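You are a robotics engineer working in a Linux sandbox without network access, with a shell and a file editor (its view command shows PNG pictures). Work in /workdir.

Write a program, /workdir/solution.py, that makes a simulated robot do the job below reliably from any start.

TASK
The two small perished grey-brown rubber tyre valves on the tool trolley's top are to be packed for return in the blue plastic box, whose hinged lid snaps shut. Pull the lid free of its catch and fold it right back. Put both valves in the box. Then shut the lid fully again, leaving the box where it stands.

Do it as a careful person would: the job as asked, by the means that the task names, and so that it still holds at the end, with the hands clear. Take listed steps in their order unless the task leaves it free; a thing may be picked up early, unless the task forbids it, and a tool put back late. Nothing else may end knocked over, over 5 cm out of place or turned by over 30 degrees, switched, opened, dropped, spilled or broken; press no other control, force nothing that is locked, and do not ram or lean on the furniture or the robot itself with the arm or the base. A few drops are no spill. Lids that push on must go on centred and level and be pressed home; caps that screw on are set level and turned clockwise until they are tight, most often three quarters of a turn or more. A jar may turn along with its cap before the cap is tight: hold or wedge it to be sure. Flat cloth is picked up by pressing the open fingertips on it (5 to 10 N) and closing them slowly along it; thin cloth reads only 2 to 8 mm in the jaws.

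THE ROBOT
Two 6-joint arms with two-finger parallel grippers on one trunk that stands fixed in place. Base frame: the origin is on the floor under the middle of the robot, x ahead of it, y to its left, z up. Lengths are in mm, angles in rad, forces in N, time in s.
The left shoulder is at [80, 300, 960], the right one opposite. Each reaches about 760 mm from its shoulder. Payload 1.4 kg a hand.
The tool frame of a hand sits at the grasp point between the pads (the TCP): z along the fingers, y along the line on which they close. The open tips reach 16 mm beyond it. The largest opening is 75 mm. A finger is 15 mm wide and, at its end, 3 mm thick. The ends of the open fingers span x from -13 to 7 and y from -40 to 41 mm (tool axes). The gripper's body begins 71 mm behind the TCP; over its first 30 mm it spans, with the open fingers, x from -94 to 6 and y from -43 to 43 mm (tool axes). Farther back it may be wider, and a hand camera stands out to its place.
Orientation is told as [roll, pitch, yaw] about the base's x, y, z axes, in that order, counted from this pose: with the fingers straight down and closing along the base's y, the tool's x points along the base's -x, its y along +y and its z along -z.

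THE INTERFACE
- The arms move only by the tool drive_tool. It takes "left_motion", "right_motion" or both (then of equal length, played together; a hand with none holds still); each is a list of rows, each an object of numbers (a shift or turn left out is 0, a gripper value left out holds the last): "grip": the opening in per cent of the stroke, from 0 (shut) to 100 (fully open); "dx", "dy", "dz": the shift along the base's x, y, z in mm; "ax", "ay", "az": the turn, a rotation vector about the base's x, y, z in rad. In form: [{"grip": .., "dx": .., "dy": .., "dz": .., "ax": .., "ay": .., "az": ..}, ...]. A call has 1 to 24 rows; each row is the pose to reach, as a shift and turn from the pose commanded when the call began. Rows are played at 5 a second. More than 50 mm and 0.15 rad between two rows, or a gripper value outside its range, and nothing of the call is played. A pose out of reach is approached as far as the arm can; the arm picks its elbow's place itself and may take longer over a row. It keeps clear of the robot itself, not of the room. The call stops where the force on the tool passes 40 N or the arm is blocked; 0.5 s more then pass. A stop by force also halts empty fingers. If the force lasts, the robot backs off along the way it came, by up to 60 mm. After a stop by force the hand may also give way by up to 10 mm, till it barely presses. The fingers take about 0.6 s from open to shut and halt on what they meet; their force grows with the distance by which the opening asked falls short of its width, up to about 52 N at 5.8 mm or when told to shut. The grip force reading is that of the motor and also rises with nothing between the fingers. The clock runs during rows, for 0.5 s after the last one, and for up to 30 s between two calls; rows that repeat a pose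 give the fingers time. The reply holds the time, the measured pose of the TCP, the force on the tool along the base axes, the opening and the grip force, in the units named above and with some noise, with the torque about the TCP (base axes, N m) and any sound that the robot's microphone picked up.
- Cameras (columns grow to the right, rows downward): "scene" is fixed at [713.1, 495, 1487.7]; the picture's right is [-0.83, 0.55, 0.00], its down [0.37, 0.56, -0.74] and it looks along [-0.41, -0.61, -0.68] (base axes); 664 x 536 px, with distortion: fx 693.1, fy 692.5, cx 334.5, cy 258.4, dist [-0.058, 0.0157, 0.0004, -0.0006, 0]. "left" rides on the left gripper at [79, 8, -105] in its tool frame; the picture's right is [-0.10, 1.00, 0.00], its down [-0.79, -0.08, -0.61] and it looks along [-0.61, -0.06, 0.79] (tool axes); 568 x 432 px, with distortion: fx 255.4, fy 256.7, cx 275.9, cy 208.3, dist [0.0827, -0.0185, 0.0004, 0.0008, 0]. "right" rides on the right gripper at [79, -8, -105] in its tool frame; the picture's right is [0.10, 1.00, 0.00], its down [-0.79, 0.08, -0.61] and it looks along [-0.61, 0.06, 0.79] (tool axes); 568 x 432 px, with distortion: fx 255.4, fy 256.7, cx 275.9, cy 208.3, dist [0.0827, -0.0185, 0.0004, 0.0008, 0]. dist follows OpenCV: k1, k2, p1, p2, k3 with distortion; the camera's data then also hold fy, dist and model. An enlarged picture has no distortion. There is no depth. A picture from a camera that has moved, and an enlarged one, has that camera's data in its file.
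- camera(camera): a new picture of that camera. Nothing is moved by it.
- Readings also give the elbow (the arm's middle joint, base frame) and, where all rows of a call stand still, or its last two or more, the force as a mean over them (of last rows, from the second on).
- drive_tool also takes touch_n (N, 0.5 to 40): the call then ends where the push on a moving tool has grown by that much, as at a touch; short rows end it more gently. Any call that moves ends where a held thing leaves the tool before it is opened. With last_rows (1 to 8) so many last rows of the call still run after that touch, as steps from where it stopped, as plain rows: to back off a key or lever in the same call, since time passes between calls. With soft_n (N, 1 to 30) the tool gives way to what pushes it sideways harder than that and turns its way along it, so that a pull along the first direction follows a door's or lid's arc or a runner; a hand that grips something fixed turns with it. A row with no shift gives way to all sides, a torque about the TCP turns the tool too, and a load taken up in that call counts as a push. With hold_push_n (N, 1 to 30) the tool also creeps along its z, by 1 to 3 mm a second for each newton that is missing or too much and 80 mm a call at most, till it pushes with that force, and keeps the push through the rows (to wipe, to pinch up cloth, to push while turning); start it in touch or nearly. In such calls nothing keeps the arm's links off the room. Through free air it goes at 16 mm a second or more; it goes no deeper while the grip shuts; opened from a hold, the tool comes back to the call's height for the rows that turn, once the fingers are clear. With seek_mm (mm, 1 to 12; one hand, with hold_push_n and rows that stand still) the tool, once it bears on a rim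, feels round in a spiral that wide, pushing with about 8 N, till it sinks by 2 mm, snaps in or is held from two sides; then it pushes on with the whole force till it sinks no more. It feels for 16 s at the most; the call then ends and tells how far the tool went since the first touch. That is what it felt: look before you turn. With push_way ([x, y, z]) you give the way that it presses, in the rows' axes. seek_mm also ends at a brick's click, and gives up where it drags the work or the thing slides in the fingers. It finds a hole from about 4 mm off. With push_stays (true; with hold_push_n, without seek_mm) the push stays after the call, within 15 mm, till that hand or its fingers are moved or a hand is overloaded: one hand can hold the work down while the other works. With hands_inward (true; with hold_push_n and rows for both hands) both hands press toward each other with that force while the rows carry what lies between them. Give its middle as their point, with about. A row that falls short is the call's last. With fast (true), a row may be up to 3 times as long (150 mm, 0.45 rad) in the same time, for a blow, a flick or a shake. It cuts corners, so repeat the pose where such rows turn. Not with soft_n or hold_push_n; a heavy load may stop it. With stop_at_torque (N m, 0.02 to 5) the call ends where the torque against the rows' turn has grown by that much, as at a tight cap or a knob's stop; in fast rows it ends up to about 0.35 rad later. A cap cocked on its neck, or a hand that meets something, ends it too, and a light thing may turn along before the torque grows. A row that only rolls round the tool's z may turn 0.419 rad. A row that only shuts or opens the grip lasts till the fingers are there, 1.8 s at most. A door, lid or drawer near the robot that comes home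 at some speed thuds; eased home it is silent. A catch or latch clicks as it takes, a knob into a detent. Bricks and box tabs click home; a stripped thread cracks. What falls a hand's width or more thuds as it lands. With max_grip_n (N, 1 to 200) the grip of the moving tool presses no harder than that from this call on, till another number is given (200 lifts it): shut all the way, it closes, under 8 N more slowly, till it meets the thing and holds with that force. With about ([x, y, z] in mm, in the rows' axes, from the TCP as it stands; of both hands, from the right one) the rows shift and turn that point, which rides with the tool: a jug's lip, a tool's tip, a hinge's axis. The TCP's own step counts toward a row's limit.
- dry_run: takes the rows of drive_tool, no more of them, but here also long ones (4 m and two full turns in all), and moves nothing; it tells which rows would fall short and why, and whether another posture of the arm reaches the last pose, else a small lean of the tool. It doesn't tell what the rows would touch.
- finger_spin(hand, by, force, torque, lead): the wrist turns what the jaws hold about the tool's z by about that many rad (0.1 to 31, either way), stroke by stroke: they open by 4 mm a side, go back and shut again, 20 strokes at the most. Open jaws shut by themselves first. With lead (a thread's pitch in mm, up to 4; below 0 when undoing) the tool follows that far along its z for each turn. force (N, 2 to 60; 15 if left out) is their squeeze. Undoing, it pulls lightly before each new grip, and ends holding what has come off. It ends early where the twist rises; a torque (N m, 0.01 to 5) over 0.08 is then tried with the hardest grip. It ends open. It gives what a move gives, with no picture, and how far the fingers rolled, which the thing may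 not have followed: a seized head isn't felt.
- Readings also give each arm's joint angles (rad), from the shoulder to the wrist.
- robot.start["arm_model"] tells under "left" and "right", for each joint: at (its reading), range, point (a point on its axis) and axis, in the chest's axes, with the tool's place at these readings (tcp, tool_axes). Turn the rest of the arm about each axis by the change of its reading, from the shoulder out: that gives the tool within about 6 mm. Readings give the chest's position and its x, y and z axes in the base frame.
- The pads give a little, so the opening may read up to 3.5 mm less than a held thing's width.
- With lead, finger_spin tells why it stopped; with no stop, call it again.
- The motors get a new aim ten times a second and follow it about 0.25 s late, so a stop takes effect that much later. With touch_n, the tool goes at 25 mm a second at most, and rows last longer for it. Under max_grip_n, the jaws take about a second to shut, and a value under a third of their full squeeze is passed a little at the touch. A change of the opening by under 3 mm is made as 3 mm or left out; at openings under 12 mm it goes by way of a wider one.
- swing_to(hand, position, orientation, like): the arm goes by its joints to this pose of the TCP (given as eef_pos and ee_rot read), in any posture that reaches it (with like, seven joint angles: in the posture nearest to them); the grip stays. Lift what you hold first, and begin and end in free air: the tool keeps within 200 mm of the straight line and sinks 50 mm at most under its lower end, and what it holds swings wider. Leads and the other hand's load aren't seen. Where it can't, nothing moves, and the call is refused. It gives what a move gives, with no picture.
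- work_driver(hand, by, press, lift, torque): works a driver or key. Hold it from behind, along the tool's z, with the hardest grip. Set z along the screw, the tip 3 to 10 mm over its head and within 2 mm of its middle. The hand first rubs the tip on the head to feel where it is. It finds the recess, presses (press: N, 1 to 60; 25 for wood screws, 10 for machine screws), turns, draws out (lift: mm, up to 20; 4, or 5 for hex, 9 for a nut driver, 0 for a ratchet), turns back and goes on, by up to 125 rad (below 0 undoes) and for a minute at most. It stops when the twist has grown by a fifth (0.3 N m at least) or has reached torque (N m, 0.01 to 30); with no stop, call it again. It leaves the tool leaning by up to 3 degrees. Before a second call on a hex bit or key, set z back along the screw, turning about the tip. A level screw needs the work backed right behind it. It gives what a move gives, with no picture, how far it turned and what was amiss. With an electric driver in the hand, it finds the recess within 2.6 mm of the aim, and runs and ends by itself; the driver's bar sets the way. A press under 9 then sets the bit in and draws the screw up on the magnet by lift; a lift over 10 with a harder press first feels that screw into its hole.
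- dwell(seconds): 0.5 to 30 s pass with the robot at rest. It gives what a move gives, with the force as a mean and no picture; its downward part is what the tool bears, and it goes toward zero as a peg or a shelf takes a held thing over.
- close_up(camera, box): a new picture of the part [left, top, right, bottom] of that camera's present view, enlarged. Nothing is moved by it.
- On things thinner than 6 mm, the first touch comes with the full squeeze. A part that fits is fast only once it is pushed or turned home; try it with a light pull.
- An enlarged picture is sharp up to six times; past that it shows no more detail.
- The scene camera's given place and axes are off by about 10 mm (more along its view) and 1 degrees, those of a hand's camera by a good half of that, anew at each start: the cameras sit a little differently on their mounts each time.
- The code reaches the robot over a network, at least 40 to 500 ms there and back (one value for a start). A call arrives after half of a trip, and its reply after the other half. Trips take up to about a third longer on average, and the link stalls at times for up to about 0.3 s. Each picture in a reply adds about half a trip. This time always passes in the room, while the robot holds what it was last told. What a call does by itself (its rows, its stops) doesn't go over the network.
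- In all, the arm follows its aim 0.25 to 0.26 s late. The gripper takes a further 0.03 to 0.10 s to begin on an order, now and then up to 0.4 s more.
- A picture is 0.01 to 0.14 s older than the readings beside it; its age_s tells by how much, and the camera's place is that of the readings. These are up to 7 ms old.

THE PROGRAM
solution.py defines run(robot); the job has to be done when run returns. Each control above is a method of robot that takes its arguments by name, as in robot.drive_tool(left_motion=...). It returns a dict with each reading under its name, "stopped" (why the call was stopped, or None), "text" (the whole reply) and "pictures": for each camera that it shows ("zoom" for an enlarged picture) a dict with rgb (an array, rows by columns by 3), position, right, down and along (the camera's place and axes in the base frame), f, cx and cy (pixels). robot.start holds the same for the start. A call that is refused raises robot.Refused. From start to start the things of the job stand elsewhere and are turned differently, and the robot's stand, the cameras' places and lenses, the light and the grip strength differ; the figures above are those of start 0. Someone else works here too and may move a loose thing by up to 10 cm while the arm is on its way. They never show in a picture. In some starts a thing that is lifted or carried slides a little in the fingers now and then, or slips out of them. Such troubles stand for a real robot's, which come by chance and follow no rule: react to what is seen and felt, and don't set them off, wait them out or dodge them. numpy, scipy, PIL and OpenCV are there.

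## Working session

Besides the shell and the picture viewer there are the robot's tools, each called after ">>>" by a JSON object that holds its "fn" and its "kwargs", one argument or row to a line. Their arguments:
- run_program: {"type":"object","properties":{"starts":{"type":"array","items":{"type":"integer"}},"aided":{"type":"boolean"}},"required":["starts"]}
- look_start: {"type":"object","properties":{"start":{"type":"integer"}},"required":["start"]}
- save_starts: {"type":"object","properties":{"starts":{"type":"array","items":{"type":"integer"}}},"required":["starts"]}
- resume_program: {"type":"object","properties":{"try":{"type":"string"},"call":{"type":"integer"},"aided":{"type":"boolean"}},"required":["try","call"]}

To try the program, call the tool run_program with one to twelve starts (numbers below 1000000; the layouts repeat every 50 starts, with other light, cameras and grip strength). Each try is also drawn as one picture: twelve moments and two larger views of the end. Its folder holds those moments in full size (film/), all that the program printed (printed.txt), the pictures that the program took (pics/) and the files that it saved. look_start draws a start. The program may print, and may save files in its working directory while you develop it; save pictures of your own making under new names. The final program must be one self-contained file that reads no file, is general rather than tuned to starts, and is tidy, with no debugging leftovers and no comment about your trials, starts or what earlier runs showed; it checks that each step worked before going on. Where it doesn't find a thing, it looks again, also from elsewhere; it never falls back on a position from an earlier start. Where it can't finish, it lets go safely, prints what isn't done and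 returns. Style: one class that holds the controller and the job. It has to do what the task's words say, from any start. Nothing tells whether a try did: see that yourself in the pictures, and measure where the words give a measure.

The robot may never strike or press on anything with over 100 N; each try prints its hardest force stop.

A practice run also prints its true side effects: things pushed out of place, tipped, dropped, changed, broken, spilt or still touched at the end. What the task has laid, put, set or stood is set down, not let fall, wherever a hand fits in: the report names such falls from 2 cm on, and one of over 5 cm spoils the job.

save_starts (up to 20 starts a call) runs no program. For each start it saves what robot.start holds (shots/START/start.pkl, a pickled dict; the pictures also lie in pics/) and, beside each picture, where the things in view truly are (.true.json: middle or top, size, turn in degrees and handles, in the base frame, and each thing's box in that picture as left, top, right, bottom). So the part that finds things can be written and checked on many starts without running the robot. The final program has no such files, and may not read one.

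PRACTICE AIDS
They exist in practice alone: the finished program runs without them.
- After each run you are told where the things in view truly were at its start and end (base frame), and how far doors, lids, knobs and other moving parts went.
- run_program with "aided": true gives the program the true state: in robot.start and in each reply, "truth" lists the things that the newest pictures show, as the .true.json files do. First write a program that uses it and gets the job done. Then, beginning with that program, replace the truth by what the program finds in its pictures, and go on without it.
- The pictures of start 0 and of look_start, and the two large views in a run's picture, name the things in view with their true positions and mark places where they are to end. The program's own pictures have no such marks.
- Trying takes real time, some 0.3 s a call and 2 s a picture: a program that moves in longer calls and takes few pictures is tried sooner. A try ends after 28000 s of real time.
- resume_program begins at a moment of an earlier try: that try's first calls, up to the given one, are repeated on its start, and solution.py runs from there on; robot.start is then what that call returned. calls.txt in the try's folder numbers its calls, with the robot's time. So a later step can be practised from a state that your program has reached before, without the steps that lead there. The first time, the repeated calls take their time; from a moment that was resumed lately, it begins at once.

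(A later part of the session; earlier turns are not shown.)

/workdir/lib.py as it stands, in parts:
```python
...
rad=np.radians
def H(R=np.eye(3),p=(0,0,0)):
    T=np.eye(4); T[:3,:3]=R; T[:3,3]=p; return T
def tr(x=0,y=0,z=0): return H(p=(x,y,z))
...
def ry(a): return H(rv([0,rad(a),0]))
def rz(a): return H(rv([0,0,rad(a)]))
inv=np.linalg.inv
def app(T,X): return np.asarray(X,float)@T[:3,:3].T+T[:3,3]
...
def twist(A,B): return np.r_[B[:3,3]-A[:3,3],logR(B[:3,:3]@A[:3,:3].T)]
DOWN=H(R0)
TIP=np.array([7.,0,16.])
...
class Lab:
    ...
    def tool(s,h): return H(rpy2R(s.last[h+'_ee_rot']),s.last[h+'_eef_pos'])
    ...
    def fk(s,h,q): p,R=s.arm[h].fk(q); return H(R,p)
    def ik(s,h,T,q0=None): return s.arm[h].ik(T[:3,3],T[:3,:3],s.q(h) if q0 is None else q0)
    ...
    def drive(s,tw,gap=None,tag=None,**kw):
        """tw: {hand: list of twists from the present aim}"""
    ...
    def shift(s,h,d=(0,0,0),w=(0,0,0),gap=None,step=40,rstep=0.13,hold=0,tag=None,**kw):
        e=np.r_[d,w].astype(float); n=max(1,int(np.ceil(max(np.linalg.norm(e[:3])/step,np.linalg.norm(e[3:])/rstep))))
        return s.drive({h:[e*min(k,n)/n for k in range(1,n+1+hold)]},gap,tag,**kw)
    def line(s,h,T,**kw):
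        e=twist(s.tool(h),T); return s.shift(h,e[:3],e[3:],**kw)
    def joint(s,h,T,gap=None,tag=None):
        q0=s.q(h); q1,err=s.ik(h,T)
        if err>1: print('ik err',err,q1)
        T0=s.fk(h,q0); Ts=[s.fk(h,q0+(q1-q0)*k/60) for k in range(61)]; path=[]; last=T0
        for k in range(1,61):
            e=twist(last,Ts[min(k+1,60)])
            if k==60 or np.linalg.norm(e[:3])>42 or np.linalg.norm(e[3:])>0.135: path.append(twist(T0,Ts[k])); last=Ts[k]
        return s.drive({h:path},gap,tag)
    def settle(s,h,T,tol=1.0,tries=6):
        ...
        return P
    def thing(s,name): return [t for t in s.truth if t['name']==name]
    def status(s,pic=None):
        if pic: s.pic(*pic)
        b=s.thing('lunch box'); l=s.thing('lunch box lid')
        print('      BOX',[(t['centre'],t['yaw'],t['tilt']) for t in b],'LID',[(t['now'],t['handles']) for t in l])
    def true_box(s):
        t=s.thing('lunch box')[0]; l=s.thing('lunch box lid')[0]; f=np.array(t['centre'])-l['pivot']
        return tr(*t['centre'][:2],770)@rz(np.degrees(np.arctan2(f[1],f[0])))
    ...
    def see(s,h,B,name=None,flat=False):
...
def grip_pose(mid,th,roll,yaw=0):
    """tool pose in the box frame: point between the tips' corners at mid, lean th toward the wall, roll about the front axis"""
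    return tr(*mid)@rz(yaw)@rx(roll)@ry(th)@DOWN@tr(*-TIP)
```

>>> {"fn": "resume_program", "kwargs": {
  "try": "runs/012_start25",
  "call": 25,
  "aided": true
}}

```text
start 25: the program ran to its end; ended at 74 s after 39 calls; force stops 0; side effects: lunch box is still touched; picture: runs/014_start25/film.png
truly, at the start (base frame, mm): lunch box lid middle [460.0, 167.0, 837.0], turned to -0.0 degrees (shut 0.0, open 105.0); perished snap-in valve middle [473.0, -100.0, 779.0], turned -133.0 degrees; perished snap-in valve middle [473.0, -149.0, 779.0], turned -172.0 degrees; leak finder bottle middle [470.0, -245.0, 865.0], turned -110.0 degrees; lunch box middle [461.0, 170.0, 791.0], turned -20.0 degrees; sockets drawer middle [438.0, 45.0, 676.0], slid to 0.0 (shut 0.0, open 349.0); fire hose nozzle middle [620.0, -465.0, 975.0], turned -90.0 degrees; paste brush middle [593.0, -73.0, 778.0], turned -98.0 degrees; spanners drawer middle [438.0, 45.0, 601.0], slid to 0.0 (shut 0.0, open 349.0); long tyre lever middle [690.0, 45.0, 777.0], turned -88.0 degrees
truly, at the end (base frame, mm): lunch box lid middle [465.0, 182.0, 837.0], turned to -0.0 degrees (shut 0.0, open 105.0); perished snap-in valve middle [473.0, -100.0, 779.0], turned -133.0 degrees; perished snap-in valve middle [473.0, -149.0, 779.0], turned -172.0 degrees; lunch box middle [466.0, 184.0, 792.0], turned -20.0 degrees; sockets drawer middle [438.0, 45.0, 676.0], slid to 0.0 (shut 0.0, open 349.0); leak finder bottle middle [470.0, -245.0, 865.0], turned -110.0 degrees; spanners drawer middle [438.0, 45.0, 601.0], slid to 0.0 (shut 0.0, open 349.0); paste brush middle [593.0, -73.0, 778.0], turned -98.0 degrees; long tyre lever middle [690.0, 45.0, 777.0],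 turned -88.0 degrees; valves drawer middle [431.0, 45.0, 510.0], slid to 0.0 (shut 0.0, open 349.0); fitting trolley middle [523.0, 45.0, 395.0], turned -90.0 degrees; fire hose nozzle middle [620.0, -465.0, 975.0], turned -90.0 degrees; air tools drawer middle [421.0, 45.0, 381.0], slid to 0.0 (shut 0.0, open 349.0)
truly, parts that move: lunch box lid turns from 0 (shut) to 105 (open) degrees: -0 at the start, -0 to -0 on the way, -0 at the end; sockets drawer slides from 0 (shut) to 349 (open) mm: 0 at the start, 0 to 0 on the way, 0 at the end; spanners drawer slides from 0 (shut) to 349 (open) mm: 0 at the start, 0 to 0 on the way, 0 at the end; valves drawer slides from 0 (shut) to 349 (open) mm: 0 at the start, 0 to 0 on the way, 0 at the end; air tools drawer slides from 0 (shut) to 349 (open) mm: 0 at the start, 0 to 0 on the way, 0 at the end
   settle 2 [-0.02 -1.23  0.57] [-0.13 -0.18 -0.28]
   see None res 0.53 n 445 box [459.51 168.52 774.  ] [   2.1    -0.55 -109.69] tips [79.55 38.24 31.28] [ 80.03 -36.66  31.55] z [-0.57 -0.01 -0.82]
   settle 2 [ 0.41 -1.92  1.9 ] [-0.02 -0.21  0.09]
   see wall res 0.26 n 305 box [462.32 175.82 774.26] [   2.1    -0.55 -109.98] tips [68.02 36.48 29.67] [ 68.29 -38.42  29.94] z [-0.57 -0.   -0.82]
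      BOX [([464.0, 177.0, 792.0], -20.0, 0)] LID [(-0.0, [[439.0, 109.0, 821.0]])]
   settle 2 [-0.79 -0.59  0.13] [-0.21 -0.05  0.21]
   see None res 0.63 n 442 box [462.08 173.75 774.26] [   2.1    -0.55 -110.15] tips [77.15 37.76 31.85] [ 77.1  -37.13  32.  ] z [-0.58 -0.   -0.82]
   settle 2 [-1.38  0.56 -1.82] [ 0.35  0.36 -0.26]
   see plate res 0.38 n 297 box [463.21 178.11 774.26] [   2.1    -0.55 -109.99] tips [68.56 14.14 33.76] [ 68.6  -10.55  33.57] z [-0.57  0.01 -0.82]
      BOX [([464.0, 179.0, 792.0], -20.0, 0)] LID [(-0.0, [[440.0, 112.0, 821.0]])]
   settle 2 [ 2.2  -0.4   2.73] [-0.42 -0.67  0.2 ]
   see None res 0.42 n 288 box [463.2  175.72 774.26] [   2.1    -0.55 -110.15] tips [78.1   9.4  29.26] [ 78.08 -15.3   29.6 ] z [-0.58 -0.01 -0.82]
   settle 2 [-0.67 -0.89 -1.94] [-0.16  0.28 -0.13]
   see wall2 res 0.25 n 315 box [465.26 182.99 774.41] [   2.1    -0.55 -110.14] tips [68.36 38.24 33.9 ] [ 68.52 -36.36  33.62] z [-0.58  0.   -0.82]
      BOX [([466.0, 184.0, 792.0], -20.0, 0)] LID [(-0.0, [[441.0, 117.0, 821.0]])]
[32] shut t=66.8 l pos [436.2, 105.2, 818.2] err [-3.2 -4.6 -2.3] rot [-1.1  0.4 -0.2] F [0.0, -0.9, 0.4] T [-0.05, 0.05, 0.02] gap 59.8 gf 0.0 stop None
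      BOX [([466.0, 184.0, 792.0], -20.0, 0)] LID [(-0.0, [[441.0, 117.0, 821.0]])]
[34] shut t=68.9 l pos [436.2, 105.2, 818.2] err [-3.2 -4.6 -2.3] rot [-1.1  0.4 -0.2] F [0.1, -0.9, -1.5] T [-0.01, 0.02, 0.04] gap 51.7 gf 0.0 stop None
      BOX [([466.0, 184.0, 792.0], -20.0, 0)] LID [(-0.0, [[441.0, 117.0, 821.0]])]
[36] shut t=71.1 l pos [436.2, 105.2, 818.2] err [-3.2 -4.6 -2.3] rot [-1.1  0.4 -0.2] F [-0.5, -1.3, -0.9] T [-0.07, 0.06, 0.04] gap 43.7 gf 0.0 stop None
      BOX [([466.0, 184.0, 792.0], -20.0, 0)] LID [(-0.0, [[441.0, 117.0, 821.0]])]
[38] shut t=73.5 l pos [436.2, 105.2, 818.2] err [-3.2 -4.6 -2.3] rot [-1.1  0.4 -0.2] F [-0.9, -1.3, -0.3] T [-0.04, 0.08, 0.02] gap 0.0 gf 39.2 stop None
      BOX [([466.0, 184.0, 792.0], -20.0, 0)] LID [(-0.0, [[441.0, 117.0, 821.0]])]
```

```bash
cd /workdir && cat > tmp/t2.py <<'E'
import sys; sys.path.insert(0,'/workdir')
from lib import *
d=pickle.load(open('shots/25/start.pkl','rb')); A={h:Arm(d['arm_model'][h]) for h in('left','right')}
B=tr(461,170,770)@rz(-110)
for h in A:
  for nm,sx,sy in(('+-',1,-1),('++',1,1),('--',-1,-1)):
    for th in(0,20,40,55,65):
      for cfg in (0,180):
        T=B@tr(sx*69,sy*105,30)@rz(np.degrees(np.arctan2(sy,sx)))@tr(-33)@ry(th)@rz(cfg)@DOWN@tr(*-TIP); q,e=A[h].ik(T[:3,3],T[:3,:3])
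        if e<3: print(h,nm,th,cfg,q,round(e,1))
E
python3 tmp/t2.py
cat > solution.py <<'E'
import sys; sys.path.insert(0,'/workdir')
from lib import *
def run(robot):
    s=Lab(robot); h='left'; s.off[h]=np.array([2.74,1.97,4.13]); s.v=False
    B=H(Rot.from_euler('xyz',rad([2.1,-.55,-109.6])).as_matrix(),[460.3,167.2,774])
    def go(mid,th=35,ro=0,name=None,look=True):
        nonlocal B
        T=B@grip_pose(mid,th,ro); s.line(h,T,step=10)
        if look: s.settle(h,T,2,2); s.v=True; B=s.see(h,B,name,True); s.v=False
    go([88,0,40],look=False)
    for z,th in((22,30),(40,35),(46,35),(53,35),(61,35),(68,35),(74,35)):
        go([84,0,z],th,look=False) if z==22 else None
        y=0 if z in(22,) else -5.5
        go([84,y+5.5,z],th,look=False); go([63 if z<60 else 60,y+5.5,z],th,name='z%d'%z); s.status(); go([84,0,z],th,look=False)
E
```

```text
left +- 0 180 [0.33 0.55 1.79 0.8  1.57 0.77] 0.1
left +- 20 0 [ 0.74  0.31  2.32  0.37  1.89 -1.98] 0.1
left +- 20 180 [0.47 0.35 2.08 0.49 1.84 0.88] 0.0
left +- 40 0 [ 0.9   0.44  2.43  0.08  2.25 -1.87] 0.0
left +- 40 180 [0.64 0.26 2.32 0.19 2.17 0.96] 0.0
left +- 55 0 [ 0.98  0.62  2.46 -0.14  2.51 -1.83] 0.0
left +- 55 180 [ 0.77  0.28  2.45 -0.06  2.44  0.99] 0.0
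left +- 65 0 [ 1.01  0.76  2.45 -0.32  2.69 -1.85] 0.0
left +- 65 180 [ 0.86  0.36  2.52 -0.27  2.63  0.98] 0.1
left -- 0 0 [0.04 0.37 2.08 0.69 1.57 2.05] 0.1
left -- 0 180 [ 0.28  0.56  1.79  0.8   1.57 -0.85] 0.1
left -- 20 0 [-0.14  0.35  2.25  0.43  1.24  1.89] 0.0
left -- 20 180 [ 0.14  0.37  2.05  0.52  1.28 -0.97] 0.0
left -- 40 0 [-0.29  0.48  2.34  0.2   0.88  1.76] 0.0
left -- 40 180 [-0.04  0.3   2.25  0.28  0.94 -1.07] 0.1
left -- 55 0 [-0.37  0.65  2.34  0.06  0.61  1.69] 0.0
left -- 55 180 [-0.17  0.33  2.36  0.09  0.66 -1.13] 0.0
left -- 65 0 [-0.4   0.79  2.31 -0.03  0.44  1.66] 0.1
left -- 65 180 [-0.25  0.4   2.4  -0.04  0.47 -1.15] 0.0
right +- 20 180 [0.99 1.17 0.65 1.02 1.75 0.52] 0.1
right +- 40 180 [1.06 0.82 1.42 0.3  1.95 0.5 ] 0.2
right +- 55 180 [ 1.11  0.75  1.74 -0.19  2.11  0.43] 0.2
right +- 65 180 [ 1.15  0.76  1.89 -0.54  2.2   0.35] 0.0
```

```bash
cd /workdir && cat > solution.py <<'E'
import sys; sys.path.insert(0,'/workdir')
from lib import *
def run(robot):
    s=Lab(robot); h='left'; s.off[h]=np.array([2.74,1.97,4.13]); s.v=False
    B=H(Rot.from_euler('xyz',rad([2.1,-.55,-109.6])).as_matrix(),[460.3,167.2,774])
    def go(mid,th=35,ro=0,name=None,look=True):
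        nonlocal B
        T=B@grip_pose(mid,th,ro); s.line(h,T,step=10)
        if look: s.settle(h,T,2,2); s.v=True; B=s.see(h,B,name,True); s.v=False
    go([88,0,40],look=False); s.shift(h,gap=0,hold=2)
    for y,z,th,x in((0,14,30,61),(0,38,45,63),(0,47,45,69),(0,54,35,68),(-46,47,35,63),(46,55,35,62),(-46,64,35,61),(0,71,35,58)):
        go([86,y,z],th,look=False); go([x,y,z],th,name='z%d_%d'%(z,y)); s.status(); go([86,y,z],th,look=False)
E
```

```text
(no output)
```

>>> {"fn": "resume_program", "kwargs": {
  "try": "runs/012_start25",
  "call": 25,
  "aided": true
}}

```text
start 25: the program ran to its end; ended at 87 s after 44 calls; force stops 0; side effects: none; picture: runs/015_start25/film.png
truly, at the start (base frame, mm): lunch box lid middle [460.0, 167.0, 837.0], turned to -0.0 degrees (shut 0.0, open 105.0); perished snap-in valve middle [473.0, -100.0, 779.0], turned -133.0 degrees; perished snap-in valve middle [473.0, -149.0, 779.0], turned -172.0 degrees; leak finder bottle middle [470.0, -245.0, 865.0], turned -110.0 degrees; lunch box middle [461.0, 170.0, 791.0], turned -20.0 degrees; sockets drawer middle [438.0, 45.0, 676.0], slid to 0.0 (shut 0.0, open 349.0); fire hose nozzle middle [620.0, -465.0, 975.0], turned -90.0 degrees; paste brush middle [593.0, -73.0, 778.0], turned -98.0 degrees; spanners drawer middle [438.0, 45.0, 601.0], slid to 0.0 (shut 0.0, open 349.0); long tyre lever middle [690.0, 45.0, 777.0], turned -88.0 degrees
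truly, at the end (base frame, mm): lunch box lid middle [453.0, 208.0, 837.0], turned to -0.0 degrees (shut 0.0, open 105.0); perished snap-in valve middle [473.0, -100.0, 779.0], turned -133.0 degrees; perished snap-in valve middle [473.0, -149.0, 779.0], turned -172.0 degrees; lunch box middle [455.0, 211.0, 792.0], turned -29.0 degrees; leak finder bottle middle [470.0, -245.0, 865.0], turned -110.0 degrees; sockets drawer middle [438.0, 45.0, 676.0], slid to 0.0 (shut 0.0, open 349.0); spanners drawer middle [438.0, 45.0, 601.0], slid to 0.0 (shut 0.0, open 349.0); paste brush middle [593.0, -73.0, 778.0], turned -98.0 degrees; long tyre lever middle [690.0, 45.0, 777.0], turned -88.0 degrees; valves drawer middle [431.0, 45.0, 510.0], slid to 0.0 (shut 0.0, open 349.0); fitting trolley middle [523.0, 45.0, 395.0], turned -90.0 degrees; fire hose nozzle middle [620.0, -465.0, 975.0], turned -90.0 degrees
truly, parts that move: lunch box lid turns from 0 (shut) to 105 (open) degrees: -0 at the start, -0 to -0 on the way, -0 at the end; sockets drawer slides from 0 (shut) to 349 (open) mm: 0 at the start, 0 to 0 on the way, 0 at the end; spanners drawer slides from 0 (shut) to 349 (open) mm: 0 at the start, 0 to 0 on the way, 0 at the end; valves drawer slides from 0 (shut) to 349 (open) mm: 0 at the start, 0 to 0 on the way, 0 at the end; air tools drawer slides from 0 (shut) to 349 (open) mm: 0 at the start, 0 to 0 on the way, 0 at the end
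   see z14_0 res 2.37 n 428 box [462.14 170.71 774.  ] [   2.1    -0.55 -110.4 ] tips [66.79  0.72 13.15] [66.79  0.72 13.15] z [-0.49 -0.01 -0.87]
      BOX [([461.0, 171.0, 792.0], -20.0, 0)] LID [(-0.0, [[437.0, 103.0, 821.0]])]
   see z38_0 res 0.32 n 362 box [463.62 175.95 774.94] [   2.1    -0.55 -110.13] tips [69.21  0.5  37.23] [69.21  0.5  37.23] z [-0.7   0.   -0.71]
      BOX [([464.0, 178.0, 792.0], -20.0, 0)] LID [(-0.0, [[439.0, 110.0, 821.0]])]
   see z47_0 res 1.22 n 336 box [465.91 179.51 774.94] [   2.1    -0.55 -108.55] tips [72.89 -2.53 48.56] [72.89 -2.53 48.56] z [-0.7   0.02 -0.71]
      BOX [([468.0, 180.0, 794.0], -18.0, 2)] LID [(0.0, [[446.0, 112.0, 826.0]])]
   see z54_0 res 0.24 n 336 box [471.03 183.59 774.94] [   2.1    -0.55 -106.86] tips [74.03 -5.17 55.39] [74.03 -5.17 55.39] z [-0.56  0.02 -0.83]
      BOX [([471.0, 184.0, 792.0], -17.0, 0)] LID [(-0.0, [[450.0, 116.0, 821.0]])]
   see z47_-46 res 0.16 n 269 box [472.42 187.63 774.94] [   2.1    -0.55 -108.29] tips [ 69.72 -44.95  46.86] [ 69.72 -44.95  46.86] z [-0.57 -0.02 -0.82]
      BOX [([473.0, 188.0, 792.0], -19.0, 0)] LID [(-0.0, [[450.0, 120.0, 821.0]])]
   see z55_46 res 0.25 n 243 box [474.42 193.31 774.94] [   2.1    -0.55 -106.31] tips [68.01 42.33 54.31] [68.01 42.33 54.31] z [-0.58  0.01 -0.82]
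      BOX [([474.0, 195.0, 792.0], -17.0, 0)] LID [(-0.0, [[454.0, 126.0, 821.0]])]
    !! ['as far as the arm can: row 2 (row 2: joint 4 at its end (1 is at the shoulder); short by 7.0 mm and 0.017 rad)']
   see z64_-46 res 0.34 n 340 box [451.5  202.73 774.7 ] [   2.1    -0.55 -118.09] tips [67.19 -9.58 62.07] [67.19 -9.58 62.07] z [-0.56 -0.12 -0.82]
      BOX [([451.0, 204.0, 792.0], -28.0, 0)] LID [(-0.0, [[417.0, 140.0, 821.0]])]
   see z71_0 res 0.32 n 325 box [454.58 210.05 775.08] [   2.1    -0.55 -117.93] tips [65.63 -0.66 69.34] [65.63 -0.66 69.34] z [-0.57 -0.   -0.82]
      BOX [([455.0, 210.0, 792.0], -29.0, 0)] LID [(-0.0, [[420.0, 147.0, 821.0]])]
```

```bash
cd /workdir && cat > solution.py <<'E'
import sys; sys.path.insert(0,'/workdir')
from lib import *
def run(robot):
    s=Lab(robot); h='left'; s.off[h]=np.array([2.74,1.97,4.13]); s.v=True
    B=H(Rot.from_euler('xyz',rad([2.1,-.55,-109.6])).as_matrix(),[460.3,167.2,774])
    C=lambda d,z,th=35,ro=0:tr(69,-105,0)@rz(-45)@grip_pose([-d,0,z],th,ro)
    s.line(h,B@grip_pose([100,0,110],35,0))
    s.joint(h,B@C(0,100),tag='over corner'); B=s.see(h,B,'c0')
    s.line(h,B@C(10,35)); B=s.see(h,B,'c1',True)
    T=B@C(35,30); s.line(h,T,step=10); s.settle(h,T); B=s.see(h,B,'c2',True); s.status()
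    for g in(70,66,62,58,54,45):
        s.shift(h,gap=g,hold=2,tag='shut'); s.status((h,'g%d'%g))
E
```

```text
(no output)
```

>>> {"fn": "resume_program", "kwargs": {
  "try": "runs/012_start25",
  "call": 25,
  "aided": true
}}

```text
start 25: the program ran to its end; ended at 54 s after 21 calls; force stops 0; side effects: lunch box is still touched; picture: runs/016_start25/film.png
truly, at the start (base frame, mm): lunch box lid middle [460.0, 167.0, 837.0], turned to -0.0 degrees (shut 0.0, open 105.0); perished snap-in valve middle [473.0, -100.0, 779.0], turned -133.0 degrees; perished snap-in valve middle [473.0, -149.0, 779.0], turned -172.0 degrees; leak finder bottle middle [470.0, -245.0, 865.0], turned -110.0 degrees; lunch box middle [461.0, 170.0, 791.0], turned -20.0 degrees; sockets drawer middle [438.0, 45.0, 676.0], slid to 0.0 (shut 0.0, open 349.0); fire hose nozzle middle [620.0, -465.0, 975.0], turned -90.0 degrees; paste brush middle [593.0, -73.0, 778.0], turned -98.0 degrees; spanners drawer middle [438.0, 45.0, 601.0], slid to 0.0 (shut 0.0, open 349.0); long tyre lever middle [690.0, 45.0, 777.0], turned -88.0 degrees
truly, at the end (base frame, mm): lunch box lid middle [470.0, 171.0, 837.0], turned to -0.0 degrees (shut 0.0, open 105.0); perished snap-in valve middle [473.0, -100.0, 779.0], turned -133.0 degrees; perished snap-in valve middle [473.0, -149.0, 779.0], turned -172.0 degrees; lunch box middle [470.0, 174.0, 792.0], turned -21.0 degrees; leak finder bottle middle [470.0, -245.0, 865.0], turned -110.0 degrees; sockets drawer middle [438.0, 45.0, 676.0], slid to 0.0 (shut 0.0, open 349.0); spanners drawer middle [438.0, 45.0, 601.0], slid to 0.0 (shut 0.0, open 349.0); paste brush middle [593.0, -73.0, 778.0],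 turned -98.0 degrees; valves drawer middle [431.0, 45.0, 510.0], slid to 0.0 (shut 0.0, open 349.0); long tyre lever middle [690.0, 45.0, 777.0], turned -88.0 degrees; fitting trolley middle [523.0, 45.0, 395.0], turned -90.0 degrees; fire hose nozzle middle [620.0, -465.0, 975.0], turned -90.0 degrees; air tools drawer middle [421.0, 45.0, 381.0], slid to 0.0 (shut 0.0, open 349.0)
truly, parts that move: lunch box lid turns from 0 (shut) to 105 (open) degrees: -0 at the start, -0 to -0 on the way, -0 at the end; sockets drawer slides from 0 (shut) to 349 (open) mm: 0 at the start, 0 to 0 on the way, 0 at the end; spanners drawer slides from 0 (shut) to 349 (open) mm: 0 at the start, 0 to 0 on the way, 0 at the end; valves drawer slides from 0 (shut) to 349 (open) mm: 0 at the start, 0 to 0 on the way, 0 at the end; air tools drawer slides from 0 (shut) to 349 (open) mm: 0 at the start, 0 to 0 on the way, 0 at the end
[2] over corner t=34.1 l pos [320.0, 128.9, 874.6] err [ 0.4 -3.2 -3.2] rot [-0.5  0.8  0.3] F [1.4, -6.1, -1.4] T [0.03, 0.02, 0.04] gap 74.9 gf 0.1 stop None
   see c0 res 0.10 n 191 box [462.74 168.42 777.51] [   2.49    0.38 -109.11] tips [ 99.5  -80.83  92.95] [  46.4  -133.66   93.92] z [-0.4   0.39 -0.83]
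   see c1 res 0.10 n 218 box [461.76 171.21 777.51] [   2.49    0.38 -108.84] tips [ 94.82 -70.69  42.01] [  41.27 -123.04   40.7 ] z [-0.39  0.42 -0.82]
   settle 2 [-0.77  0.18 -0.24] [-0.06  0.16 -0.04]
   see c2 res 0.24 n 264 box [461.33 169.88 777.52] [   2.48    0.38 -108.94] tips [ 69.3  -52.85  30.24] [  16.47 -105.94   30.22] z [-0.41  0.41 -0.82]
      BOX [([461.0, 170.0, 792.0], -20.0, 0)] LID [(-0.0, [[437.0, 103.0, 821.0]])]
[10] shut t=42.8 l pos [357.3, 148.7, 812.4] err [ 0.2 -1.2 -1.5] rot [ 0.3  0.2 -0.1] F [1.1, -1.3, -1.7] T [0.06, -0.04, 0.0] gap 69.9 gf 0.1 stop None
      BOX [([461.0, 171.0, 792.0], -20.0, 0)] LID [(-0.0, [[437.0, 103.0, 821.0]])]
[12] shut t=44.8 l pos [357.1, 148.5, 812.3] err [-0.  -1.4 -1.6] rot [ 0.1  0.4 -0.1] F [1.6, -2.1, -2.5] T [0.0, -0.01, 0.0] gap 66.0 gf 0.3 stop None
      BOX [([462.0, 171.0, 792.0], -20.0, 0)] LID [(-0.0, [[437.0, 103.0, 821.0]])]
[14] shut t=46.9 l pos [356.3, 148.4, 812.1] err [-0.8 -1.5 -1.8] rot [ 0.1  0.5 -0.2] F [1.6, -1.7, -1.7] T [0.02, -0.02, 0.03] gap 61.6 gf 0.2 stop None
      BOX [([465.0, 172.0, 792.0], -21.0, 0)] LID [(-0.0, [[440.0, 105.0, 821.0]])]
[16] shut t=48.8 l pos [356.3, 148.5, 812.1] err [-0.8 -1.4 -1.8] rot [ 0.1  0.5 -0.2] F [0.2, -1.6, -1.6] T [0.01, -0.06, -0.02] gap 58.0 gf 1.6 stop None
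      BOX [([465.0, 172.0, 792.0], -21.0, 0)] LID [(-0.0, [[440.0, 105.0, 821.0]])]
[18] shut t=51.2 l pos [355.9, 148.6, 811.7] err [-1.2 -1.3 -2.2] rot [ 0.1  0.7 -0.2] F [1.2, -1.0, -2.1] T [-0.02, -0.01, -0.04] gap 54.1 gf 0.0 stop None
      BOX [([469.0, 173.0, 792.0], -21.0, 0)] LID [(-0.0, [[443.0, 106.0, 821.0]])]
[20] shut t=53.3 l pos [356.2, 148.2, 811.4] err [-0.9 -1.7 -2.5] rot [ 0.   0.8 -0.2] F [1.5, -1.3, -1.5] T [0.0, 0.01, -0.01] gap 45.0 gf 0.4 stop None
      BOX [([470.0, 174.0, 792.0], -21.0, 0)] LID [(-0.0, [[445.0, 107.0, 821.0]])]
```

```bash
cd /workdir && cat > tmp/kp.py <<'E'
import sys; sys.path.insert(0,'/workdir')
from lib import *
d=pickle.load(open('shots/25/start.pkl','rb'))
A={h:Arm(d['arm_model'][h]) for h in('left','right')}
import re
rows=[]
for line in open('runs/008_start5/printed.txt'):
    m=re.search(r'pos (\[.*?\]) err (\[.*?\]) roterr (\[.*?\]) F (\[.*?\]) T (\[.*?\])',line)
    if not m: continue
    v=[np.array([float(x) for x in g.strip('[]').replace(',',' ').split()]) for g in m.groups()]
    R=rv(np.radians(v[2]))@R0
    q,e=A['left'].ik(v[0],R); qc,e=A['left'].ik(v[0]-v[1],R0,q)
    p,R,P,Ax=A['left'].fk(q,True); J=np.vstack([np.cross(Ax,p-P).T/1000,Ax.T])
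    tau=-J.T@np.r_[v[3],v[4]]
    print(np.round((qc-q)*1000),tau,np.round(tau/(qc-q+1e-9)))
E
python3 tmp/kp.py
```

```text
[  2. -17.  15. -14.   3.   1.] [ 0.22  0.74  1.81  1.15 -0.09  0.01] [ 91. -45. 123. -84. -25.   7.]
[  1.  11. -15.   2.   3.   1.] [-0.07 -0.6  -1.85 -1.59  0.02  0.03] [ -48.  -54.  127. -899.    4.   17.]
[  1.   3.  21. -15.   4.   1.] [ 0.13  1.    0.69  0.09 -0.04  0.06] [105. 339.  33.  -6. -13.  47.]
[ 1.  8. 10. -5.  2. -1.] [ 0.06  0.72  0.45  0.   -0.02  0.03] [ 53.  94.  44.  -0. -13. -51.]
[  2.  19.  10. -15.   2.  -0.] [-0.24  2.07  0.94 -0.33  0.21 -0.04] [-149.  108.   91.   21.  120.  295.]
[  1.  36.  18. -40.   2.  -1.] [ 0.31  3.3   0.92 -1.09 -0.1   0.06] [ 254.   92.   51.   27.  -57. -118.]
[  1.  51.  27. -64.   2.  -1.] [-0.12  4.88  1.41 -1.57  0.02 -0.02] [-149.   95.   52.   24.   13.   25.]
[  1.  69.  33. -88.   2.  -1.] [ 0.48  6.22  1.59 -2.21 -0.19  0.08] [ 478.   91.   48.   25. -111. -107.]
[   1.   86.   37. -109.    2.   -1.] [-0.05  7.74  1.63 -3.12 -0.01  0.  ] [-52.  90.  45.  29.  -5.  -6.]
[  10.   88.   36. -110.  -19.    9.] [ 0.75  7.56  1.43 -3.24 -0.3   0.15] [72. 86. 40. 30. 15. 17.]
[  16.   86.   37. -111.  -55.    9.] [ 0.63  7.67  1.19 -3.57 -0.4   0.26] [40. 89. 32. 32.  7. 28.]
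[  23.   87.   34. -111.  -88.    9.] [ 1.91  7.34  1.12 -3.43 -1.    0.41] [85. 84. 33. 31. 11. 45.]
[  30.   85.   35. -116. -119.    9.] [ 2.28  7.28  1.23 -3.29 -1.21  0.49] [77. 86. 35. 28. 10. 54.]
[  36.   84.   33. -116. -154.   10.] [ 2.37  7.45  1.56 -3.1  -1.39  0.55] [66. 88. 48. 27.  9. 57.]
[  41.   82.   32. -120. -189.    9.] [ 3.22  7.29  1.02 -3.5  -1.8   0.73] [79. 89. 32. 29. 10. 82.]
[ -4.  -5. -28.  15.  -7.  -6.] [ 0.18 -1.24 -1.35 -0.64 -0.12 -0.02] [-50. 250.  48. -43.  16.   3.]
[1. 8. 0. 0. 3. 4.] [ 0.37 -2.49 -2.24 -2.58 -0.17  0.25] [ 3.98e+02 -3.00e+02 -2.24e+09 -2.58e+09 -6.50e+01  5.80e+01]
[-1. 12.  0.  0.  4.  2.] [-0.31  0.3   0.08 -0.13  0.1   0.07] [ 3.43e+02  2.40e+01  7.81e+07 -1.35e+08  2.40e+01  2.90e+01]
[-1. 16.  0.  0.  5.  4.] [ 0.1   1.16  0.51 -0.1   0.02  0.03] [-9.40e+01  7.30e+01  5.05e+08 -9.69e+07  5.00e+00  8.00e+00]
[-2. 34.  0.  0.  4.  3.] [-0.32  3.92  2.31  1.12  0.24 -0.08] [ 1.29e+02  1.14e+02  2.31e+09  1.12e+09  6.60e+01 -3.30e+01]
[-1. 52.  0.  0.  6.  2.] [ 0.09  6.39  3.68  1.63  0.18 -0.12] [-7.30e+01  1.24e+02  3.68e+09  1.63e+09  3.10e+01 -6.60e+01]
[-2. 70.  0.  0.  5.  1.] [ 0.09  7.03  3.76  1.09  0.24 -0.13] [-4.70e+01  1.00e+02  3.76e+09  1.09e+09  4.70e+01 -1.09e+02]
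[-2. 88.  0.  0.  4.  1.] [ 0.27  7.57  3.63  0.21  0.16 -0.07] [-1.10e+02  8.60e+01  3.63e+09  2.12e+08  4.10e+01 -1.05e+02]
[ -2. 106.   0.   0.   5.   1.] [-0.38  8.19  3.63 -0.47  0.39 -0.11] [ 1.98e+02  7.70e+01  3.63e+09 -4.72e+08  7.10e+01 -9.70e+01]
[-13. 106.   0.   0.  18.  -4.] [-1.16  8.17  3.56 -0.64  0.67 -0.2 ] [ 8.90e+01  7.70e+01  3.56e+09 -6.43e+08  3.70e+01  5.50e+01]
[-21. 106.  -0.   0.  44.  -5.] [-1.4   8.85  4.05 -0.24  0.88 -0.28] [ 6.80e+01  8.40e+01  4.05e+09 -2.36e+08  2.00e+01  5.10e+01]
[-27.  78.  55.   0.  74.  -6.] [-2.15  8.12  3.61 -0.45  1.11 -0.35] [ 8.00e+01  1.04e+02  6.50e+01 -4.50e+08  1.50e+01  5.60e+01]
[-35.  92.  24.   0. 100.  -5.] [-2.28  7.37  3.13 -0.79  1.2  -0.4 ] [ 6.50e+01  8.00e+01  1.29e+02 -7.89e+08  1.20e+01  8.70e+01]
[-29.  37. 139. -37. 119.  -3.] [-2.09  7.52  3.27 -0.66  1.33 -0.36] [ 72. 202.  23.  18.  11. 114.]
```

```bash
cd /workdir && cat >> lib.py <<'E'
KP=np.array([80,80,80,30,10,10.])
def loaded(s,h,q,f,at,m=(0,0,0)):
    """pose to command so that the hand at joints q exerts force f at point at, and moment m (N m)"""
    p,R,P,A=s.arm[h].fk(q,True); tau=np.cross(A,np.array(at)-P)@np.array(f)/1000+A@np.array(m)
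    return s.fk(h,q+tau/KP),q+tau/KP
def strut(a,z,th,roll,d=0,sy=-1):
    """tool pose, tip on the base wall at angle a round the front corner"""
    n=np.array([np.cos(rad(a)),sy*np.sin(rad(a)),0]); p=np.array([42.3,sy*77.9,z])+n*(25.5+d)
    return tr(*p)@rz(sy*a)@ry(th)@rz(roll)@DOWN@tr(-2,0,-16)
E
cat > tmp/t2.py <<'E'
import sys; sys.path.insert(0,'/workdir')
from lib import *
d=pickle.load(open('shots/25/start.pkl','rb')); A={h:Arm(d['arm_model'][h]) for h in('left','right')}
B=tr(461,170,770)@rz(-110)
for a in(15,30,45):
  for ro in(90,-90):
    T=B@strut(a,25,55,ro); q,e=A['right'].ik(T[:3,3],T[:3,:3]); print(a,ro,q,round(e,1),'cam',app(inv(B)@T,[79,0,-105]))
for th in(0,10,20):
  for ro in(0,-10):
    T=B@grip_pose([69,0,42],th,ro); q,e=A['left'].ik(T[:3,3],T[:3,:3]); print(th,ro,q,round(e,1))
E
python3 tmp/t2.py
```

```text
15 90 [ 0.85  0.71  2.14 -0.67  1.48  1.51] 0.0 cam [ 142.74 -184.53   94.4 ]
15 -90 [ 1.09  0.72  2.13 -0.66  1.68 -1.49] 0.1 cam [182.6  -35.78  94.4 ]
30 90 [ 0.98  0.7   2.17 -0.67  1.8   1.73] 0.0 cam [ 111.72 -206.89   94.4 ]
30 -90 [ 1.2   0.77  1.99 -0.51  1.97 -1.27] 0.1 cam [188.72 -73.52  94.4 ]
45 90 [ 1.1   0.71  2.1  -0.51  2.1   1.99] 0.1 cam [  75.97 -220.47   94.4 ]
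45 -90 [ 1.26  0.85  1.76 -0.24  2.22 -1.01] 0.0 cam [ 184.87 -111.57   94.4 ]
0 0 [ 0.59  0.74  1.43  0.98  1.57 -1.33] 0.0
0 -10 [ 0.58  0.93  1.1   1.28  1.53 -1.35] 0.0
10 0 [ 0.66  0.8   1.36  1.03  1.74 -1.25] 0.1
10 -10 [ 0.64  0.99  1.04  1.34  1.69 -1.28] 0.2
20 0 [ 0.72  0.89  1.27  1.11  1.9  -1.18] 0.1
20 -10 [ 0.7   1.07  0.95  1.41  1.84 -1.21] 0.1
```

```bash
cd /workdir && cat > solution.py <<'E'
import sys; sys.path.insert(0,'/workdir')
from lib import *
def run(robot):
    s=Lab(robot); h='left'; s.off[h]=np.array([2.74,1.97,4.13]); s.v=True
    B=H(Rot.from_euler('xyz',rad([2.1,-.55,-109.6])).as_matrix(),[460.3,167.2,774])
    s.line(h,B@grip_pose([85,0,100],20,0)); B=s.see(h,B,'a0')
    T=B@grip_pose([76,0,75],8,0); s.line(h,T); s.settle(h,T); B=s.see(h,B,'a1',True)
    T=B@grip_pose([76,0,42],5,0); s.line(h,T,step=10); s.settle(h,T); B=s.see(h,B,'a2',True)
    T=B@grip_pose([69,0,42],5,0); s.line(h,T,step=10); s.settle(h,T); B=s.see(h,B,'a3',True); s.status()
    s.shift(h,gap=0,hold=3,tag='grip'); s.see(h,B,'a4',True); s.status()
    g='right'; C=s.true_box()
    s.line(g,tr(0,0,80)@s.tool(g),gap=0)
    s.joint(g,C@strut(45,70,55,-90,70),tag='b0'); C=s.see(g,C,'r0')
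    s.line(g,C@strut(45,30,55,-90,25),tag='b1'); C=s.see(g,C,'r1',True)
    T=C@strut(45,25,55,-90,3); s.line(g,T,step=10); s.settle(g,T); C=s.see(g,C,'r2',True); s.status()
    print(B.tolist()); print(C.tolist())
E
```

```text
(no output)
```

>>> {"fn": "resume_program", "kwargs": {
  "try": "runs/012_start25",
  "call": 25,
  "aided": true
}}

```text
start 25: the program crashed; ended at 61 s after 27 calls; force stops 0; side effects: lunch box lid is still touched; picture: runs/017_start25/film.png
truly, at the start (base frame, mm): lunch box lid middle [460.0, 167.0, 837.0], turned to -0.0 degrees (shut 0.0, open 105.0); perished snap-in valve middle [473.0, -100.0, 779.0], turned -133.0 degrees; perished snap-in valve middle [473.0, -149.0, 779.0], turned -172.0 degrees; leak finder bottle middle [470.0, -245.0, 865.0], turned -110.0 degrees; lunch box middle [461.0, 170.0, 791.0], turned -20.0 degrees; sockets drawer middle [438.0, 45.0, 676.0], slid to 0.0 (shut 0.0, open 349.0); fire hose nozzle middle [620.0, -465.0, 975.0], turned -90.0 degrees; paste brush middle [593.0, -73.0, 778.0], turned -98.0 degrees; spanners drawer middle [438.0, 45.0, 601.0], slid to 0.0 (shut 0.0, open 349.0); long tyre lever middle [690.0, 45.0, 777.0], turned -88.0 degrees
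truly, at the end (base frame, mm): lunch box lid middle [461.0, 168.0, 837.0], turned to -0.0 degrees (shut 0.0, open 105.0); lunch box top [462.0, 170.0, 774.0], turned -20.0 degrees; lunch box middle [462.0, 170.0, 792.0], turned -20.0 degrees; sockets drawer middle [438.0, 45.0, 676.0], slid to 0.0 (shut 0.0, open 349.0); spanners drawer middle [438.0, 45.0, 601.0], slid to 0.0 (shut 0.0, open 349.0); paste brush middle [593.0, -73.0, 778.0], turned -98.0 degrees; long tyre lever middle [690.0, 45.0, 777.0], turned -88.0 degrees; valves drawer middle [431.0, 45.0, 510.0], slid to 0.0 (shut 0.0, open 349.0); fitting trolley middle [523.0, 45.0, 395.0], turned -90.0 degrees; leak finder bottle middle [470.0, -245.0, 865.0], turned -110.0 degrees; air tools drawer middle [421.0, 45.0, 381.0], slid to 0.0 (shut 0.0, open 349.0)
truly, parts that move: lunch box lid turns from 0 (shut) to 105 (open) degrees: -0 at the start, -0 to -0 on the way, -0 at the end; sockets drawer slides from 0 (shut) to 349 (open) mm: 0 at the start, 0 to 0 on the way, 0 at the end; spanners drawer slides from 0 (shut) to 349 (open) mm: 0 at the start, 0 to 0 on the way, 0 at the end; valves drawer slides from 0 (shut) to 349 (open) mm: 0 at the start, 0 to 0 on the way, 0 at the end; air tools drawer slides from 0 (shut) to 349 (open) mm: 0 at the start, 0 to 0 on the way, 0 at the end
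.93] [   1.09    0.19 -109.3 ] tips [75.29 36.73 75.88] [ 75.42 -38.17  76.26] z [-0.13 -0.01 -0.99]
   settle 2 [ 0.06  0.66 -0.24] [-0.12 -0.26  0.15]
   see a2 res 0.28 n 287 box [460.41 169.7  772.93] [   1.09    0.19 -109.14] tips [77.37 38.52 42.04] [ 76.97 -36.38  42.41] z [-0.09 -0.   -1.  ]
   settle 1 [-0.66  0.38 -0.02] [-0.04 -0.41  0.24]
   see a3 res 0.38 n 282 box [460.83 170.89 772.93] [   1.09    0.19 -109.33] tips [70.47 38.34 41.73] [ 70.4  -36.56  42.25] z [-0.09 -0.01 -1.  ]
      BOX [([461.0, 170.0, 792.0], -20.0, 0)] LID [(-0.0, [[437.0, 103.0, 821.0]])]
[13] grip t=44.9 l pos [435.3, 96.5, 830.5] err [-2.7 -1.2 -5.5] rot [ 0.2  0.8 -0. ] F [-1.0, -0.1, -0.3] T [0.1, 0.01, 0.08] gap 69.2 gf 57.6 stop None
   see a4 res 0.37 n 276 box [461.49 170.55 772.92] [   1.09    0.19 -109.07] tips [70.19 35.09 42.29] [ 69.95 -34.11  42.64] z [-0.08 -0.   -1.  ]
      BOX [([462.0, 170.0, 792.0], -20.0, 0)] LID [(-0.0, [[437.0, 102.0, 821.0]])]
[16] b0 t=50.0 r pos [277.2, 110.4, 854.3] err [-0.9  0.8  3.2] rot [-0.3  0.5  1.1] F [0.0, -2.7, 0.5] T [0.01, 0.12, 0.11] gap 0.0 gf 43.6 stop None
   see r0 res 0.22 n 233 box [457.34 163.53 782.31] [  -0.15   -0.8  -111.33] tips [ 110.82 -134.73   60.82] [ 110.82 -134.73   60.82] z [-0.62  0.55 -0.57]
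[18] b1 t=52.0 r pos [309.5, 129.8, 821.4] err [-2.1  1.3  1.6] rot [-0.   0.   1.1] F [-1.5, -5.4, 2.8] T [-0.03, 0.03, -0.09] gap 0.0 gf 43.8 stop None
   see r1 res 0.46 n 267 box [457.52 161.85 782.31] [  -0.15   -0.8  -111.34] tips [  79.88 -112.03   28.54] [  79.88 -112.03   28.54] z [-0.58  0.58 -0.57]
   settle 5 [ 0.32 -1.34 -1.06] [-0.1   0.07 -0.25]
   see r2 res 0.35 n 263 box [457.21 164.1  782.3 ] [  -0.15   -0.8  -111.09] tips [ 66.36 -94.49  26.08] [ 66.36 -94.49  26.08] z [-0.58  0.58 -0.57]
Traceback (most recent call last):
  File "solution.py", line 15, in run
    T=C@strut(45,25,55,-90,3); s.line(g,T,step=10); s.settle(g,T); C=s.see(g,C,'r2',True); s.status()
                                                                                           ~~~~~~~~^^
  File "/workdir/lib.py", line 106, in status
    print('      BOX',[(t['centre'],t['yaw'],t['tilt']) for t in b],'LID',[(t['now'],t['handles']) for t in l])
                        ~^^^^^^^^^^
KeyError: 'centre'
```

```bash
cd /workdir && sed -i "s/def thing(s,name): return \[t for t in s.truth if t\['name'\]==name\]/def thing(s,name): return [t for t in s.truth if t['name']==name and 'centre' in t]/" lib.py && cat > solution.py <<'E'
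import sys; sys.path.insert(0,'/workdir')
from lib import *
def run(robot):
    s=Lab(robot); h='left'; g='right'; s.off[h]=np.array([2.74,1.97,4.13]); s.v=True
    B=tr(462,170,770)@rz(-110)
    d=s.tool(g)[:3,2]; s.shift(g,d*5,tag='touch')
    qa,qb=s.q(h),s.q(g); pa=app(s.tool(h),[5,0,8]); pb=app(s.tool(g),[2,0,16])
    La,Lb=s.fk(h,qa),s.fk(g,qb); ax=B[:3,1]
    for Q in(3,6,9,12,15,18,21,24,27):
        m=np.cross(pb-pa,-Q*d)/1000; m-=ax*(m@ax)
        Ta,_=loaded(s,h,qa,-Q*d+[0,0,0.05*Q+1],pa,m); Tb,_=loaded(s,g,qb,Q*d,pb)
        ea,eb=twist(La,Ta),twist(Lb,Tb); La,Lb=Ta,Tb
        s.drive({h:[ea/2,ea],g:[eb/2,eb]},tag='Q%d'%Q); s.status((g,'q%02d'%Q))
        if s.thing('lunch box lid')[0]['now']>5: break
E
```

```text
(no output)
```

>>> {"fn": "resume_program", "kwargs": {
  "try": "runs/017_start25",
  "call": 52,
  "aided": true
}}

```text
start 25: the program ran to its end; ended at 78 s after 19 calls; force stops 0; side effects: lunch box is still touched; fit trolley is still touched; lunch box lid is still touched; picture: runs/018_start25/film.png
truly, at the start (base frame, mm): lunch box lid middle [460.0, 167.0, 837.0], turned to -0.0 degrees (shut 0.0, open 105.0); perished snap-in valve middle [473.0, -100.0, 779.0], turned -133.0 degrees; perished snap-in valve middle [473.0, -149.0, 779.0], turned -172.0 degrees; leak finder bottle middle [470.0, -245.0, 865.0], turned -110.0 degrees; lunch box middle [461.0, 170.0, 791.0], turned -20.0 degrees; sockets drawer middle [438.0, 45.0, 676.0], slid to 0.0 (shut 0.0, open 349.0); fire hose nozzle middle [620.0, -465.0, 975.0], turned -90.0 degrees; paste brush middle [593.0, -73.0, 778.0], turned -98.0 degrees; spanners drawer middle [438.0, 45.0, 601.0], slid to 0.0 (shut 0.0, open 349.0);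 long tyre lever middle [690.0, 45.0, 777.0], turned -88.0 degrees
truly, at the end (base frame, mm): lunch box lid middle [445.0, 156.0, 846.0], turned to 0.1 degrees (shut 0.0, open 105.0); perished snap-in valve middle [473.0, -100.0, 779.0], turned -133.0 degrees; lunch box middle [447.0, 158.0, 800.0], turned -17.0 degrees; sockets drawer middle [438.0, 45.0, 676.0], slid to 0.0 (shut 0.0, open 349.0); spanners drawer middle [438.0, 45.0, 601.0], slid to 0.0 (shut 0.0, open 349.0); paste brush middle [593.0, -73.0, 778.0], turned -98.0 degrees; long tyre lever middle [690.0, 45.0, 777.0], turned -88.0 degrees; valves drawer middle [431.0, 45.0, 510.0], slid to 0.0 (shut 0.0, open 349.0); leak finder bottle middle [470.0, -245.0, 865.0], turned -110.0 degrees; fitting trolley middle [523.0, 45.0, 395.0], turned -90.0 degrees
truly, parts that move: lunch box lid turns from 0 (shut) to 105 (open) degrees: -0 at the start, -0 to 0.1 on the way, 0.1 at the end; sockets drawer slides from 0 (shut) to 349 (open) mm: 0 at the start, 0 to 0 on the way, 0 at the end; spanners drawer slides from 0 (shut) to 349 (open) mm: 0 at the start, 0 to 0 on the way, 0 at the end; valves drawer slides from 0 (shut) to 349 (open) mm: 0 at the start, 0 to 0 on the way, 0 at the end; air tools drawer slides from 0 (shut) to 349 (open) mm: 0 at the start, 0 to 0 on the way, 0 at the end
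 1.5] T [0.01, -0.05, -0.05] gap 0.0 gf 43.6 stop None
      BOX [([453.0, 165.0, 792.0], -19.0, 0)] LID [(0.0, [[430.0, 97.0, 821.0]])]
[8] Q12 t=68.5 l pos [422.3, 85.2, 835.5] err [21.2  4.4 -0.3] rot [ 0.5 -4.1 -1.5] F [4.8, 1.6, -2.3] T [0.03, -0.17, -0.25] gap 68.9 gf 57.3 stop None
[8] Q12 t=68.5 r pos [337.9, 133.2, 800.8] err [-7.3  1.6  3.4] rot [-0.5  0.4  0.8] F [-3.4, -3.5, 2.8] T [0.0, -0.07, -0.03] gap 0.0 gf 44.1 stop None
      BOX [([450.0, 162.0, 792.0], -18.0, 1)] LID [(0.0, [[427.0, 94.0, 822.0]])]
[10] Q15 t=70.2 l pos [420.1, 82.4, 836.7] err [28.3  5.3 -0.2] rot [ 0.5 -5.6 -2.1] F [7.6, -0.2, -4.1] T [0.01, -0.2, -0.37] gap 68.9 gf 57.1 stop None
[10] Q15 t=70.2 r pos [337.6, 129.8, 793.5] err [-10.2   0.2   0.7] rot [-1.3  0.8  0.9] F [-5.8, -4.9, 4.1] T [0.07, 0.01, -0.01] gap 0.0 gf 43.5 stop None
      BOX [([447.0, 159.0, 793.0], -18.0, 1)] LID [(0.0, [[425.0, 91.0, 823.0]])]
[12] Q18 t=72.0 l pos [419.6, 81.9, 837.2] err [37.1  8.3 -1.2] rot [ 1.1 -7.3 -3. ] F [7.6, 1.2, -4.0] T [-0.02, -0.36, -0.64] gap 68.9 gf 56.9 stop None
[12] Q18 t=72.0 r pos [337.8, 129.7, 793.3] err [-12.6   2.3   5.1] rot [-1.2  0.2  1. ] F [-5.7, -3.3, 3.9] T [-0.04, 0.19, 0.05] gap 0.0 gf 44.1 stop None
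      BOX [([447.0, 159.0, 793.0], -18.0, 1)] LID [(0.1, [[425.0, 91.0, 824.0]])]
[14] Q21 t=73.8 l pos [419.4, 81.6, 838.1] err [46.2 11.5 -2. ] rot [ 1.6 -9.1 -4.1] F [7.0, 5.2, -6.0] T [-0.04, -0.39, -0.78] gap 68.9 gf 57.3 stop None
[14] Q21 t=73.8 r pos [338.2, 129.3, 793.0] err [-14.7   4.    9.4] rot [-0.8 -0.3  1. ] F [-8.9, -1.6, 5.4] T [0.05, 0.31, 0.15] gap 0.0 gf 43.6 stop None
      BOX [([447.0, 159.0, 794.0], -18.0, 1)] LID [(0.1, [[425.0, 91.0, 825.0]])]
[16] Q24 t=75.5 l pos [419.1, 80.6, 840.2] err [55.3 13.9 -1.8] rot [  2.  -11.1  -4.8] F [13.2, 1.4, -5.7] T [-0.06, -0.44, -0.87] gap 68.9 gf 57.5 stop None
[16] Q24 t=75.5 r pos [338.6, 129.3, 792.6] err [-16.8   6.2  13.6] rot [-0.7 -0.8  1.1] F [-10.9, -5.0, 8.4] T [0.14, 0.36, 0.12] gap 0.0 gf 43.7 stop None
      BOX [([447.0, 159.0, 797.0], -17.0, 1)] LID [(0.1, [[426.0, 91.0, 827.0]])]
[18] Q27 t=77.3 l pos [418.7, 78.8, 842.3] err [64.3 15.4 -1.9] rot [  2.3 -13.   -5.3] F [11.5, 5.5, -6.5] T [0.04, -0.58, -0.98] gap 68.9 gf 56.7 stop None
[18] Q27 t=77.3 r pos [338.9, 129.3, 792.1] err [-18.9   8.5  17.7] rot [-0.6 -1.   1.2] F [-11.5, -6.6, 9.9] T [0.08, 0.32, 0.08] gap 0.0 gf 43.9 stop None
      BOX [([447.0, 158.0, 800.0], -17.0, 1)] LID [(0.1, [[426.0, 90.0, 829.0]])]
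```

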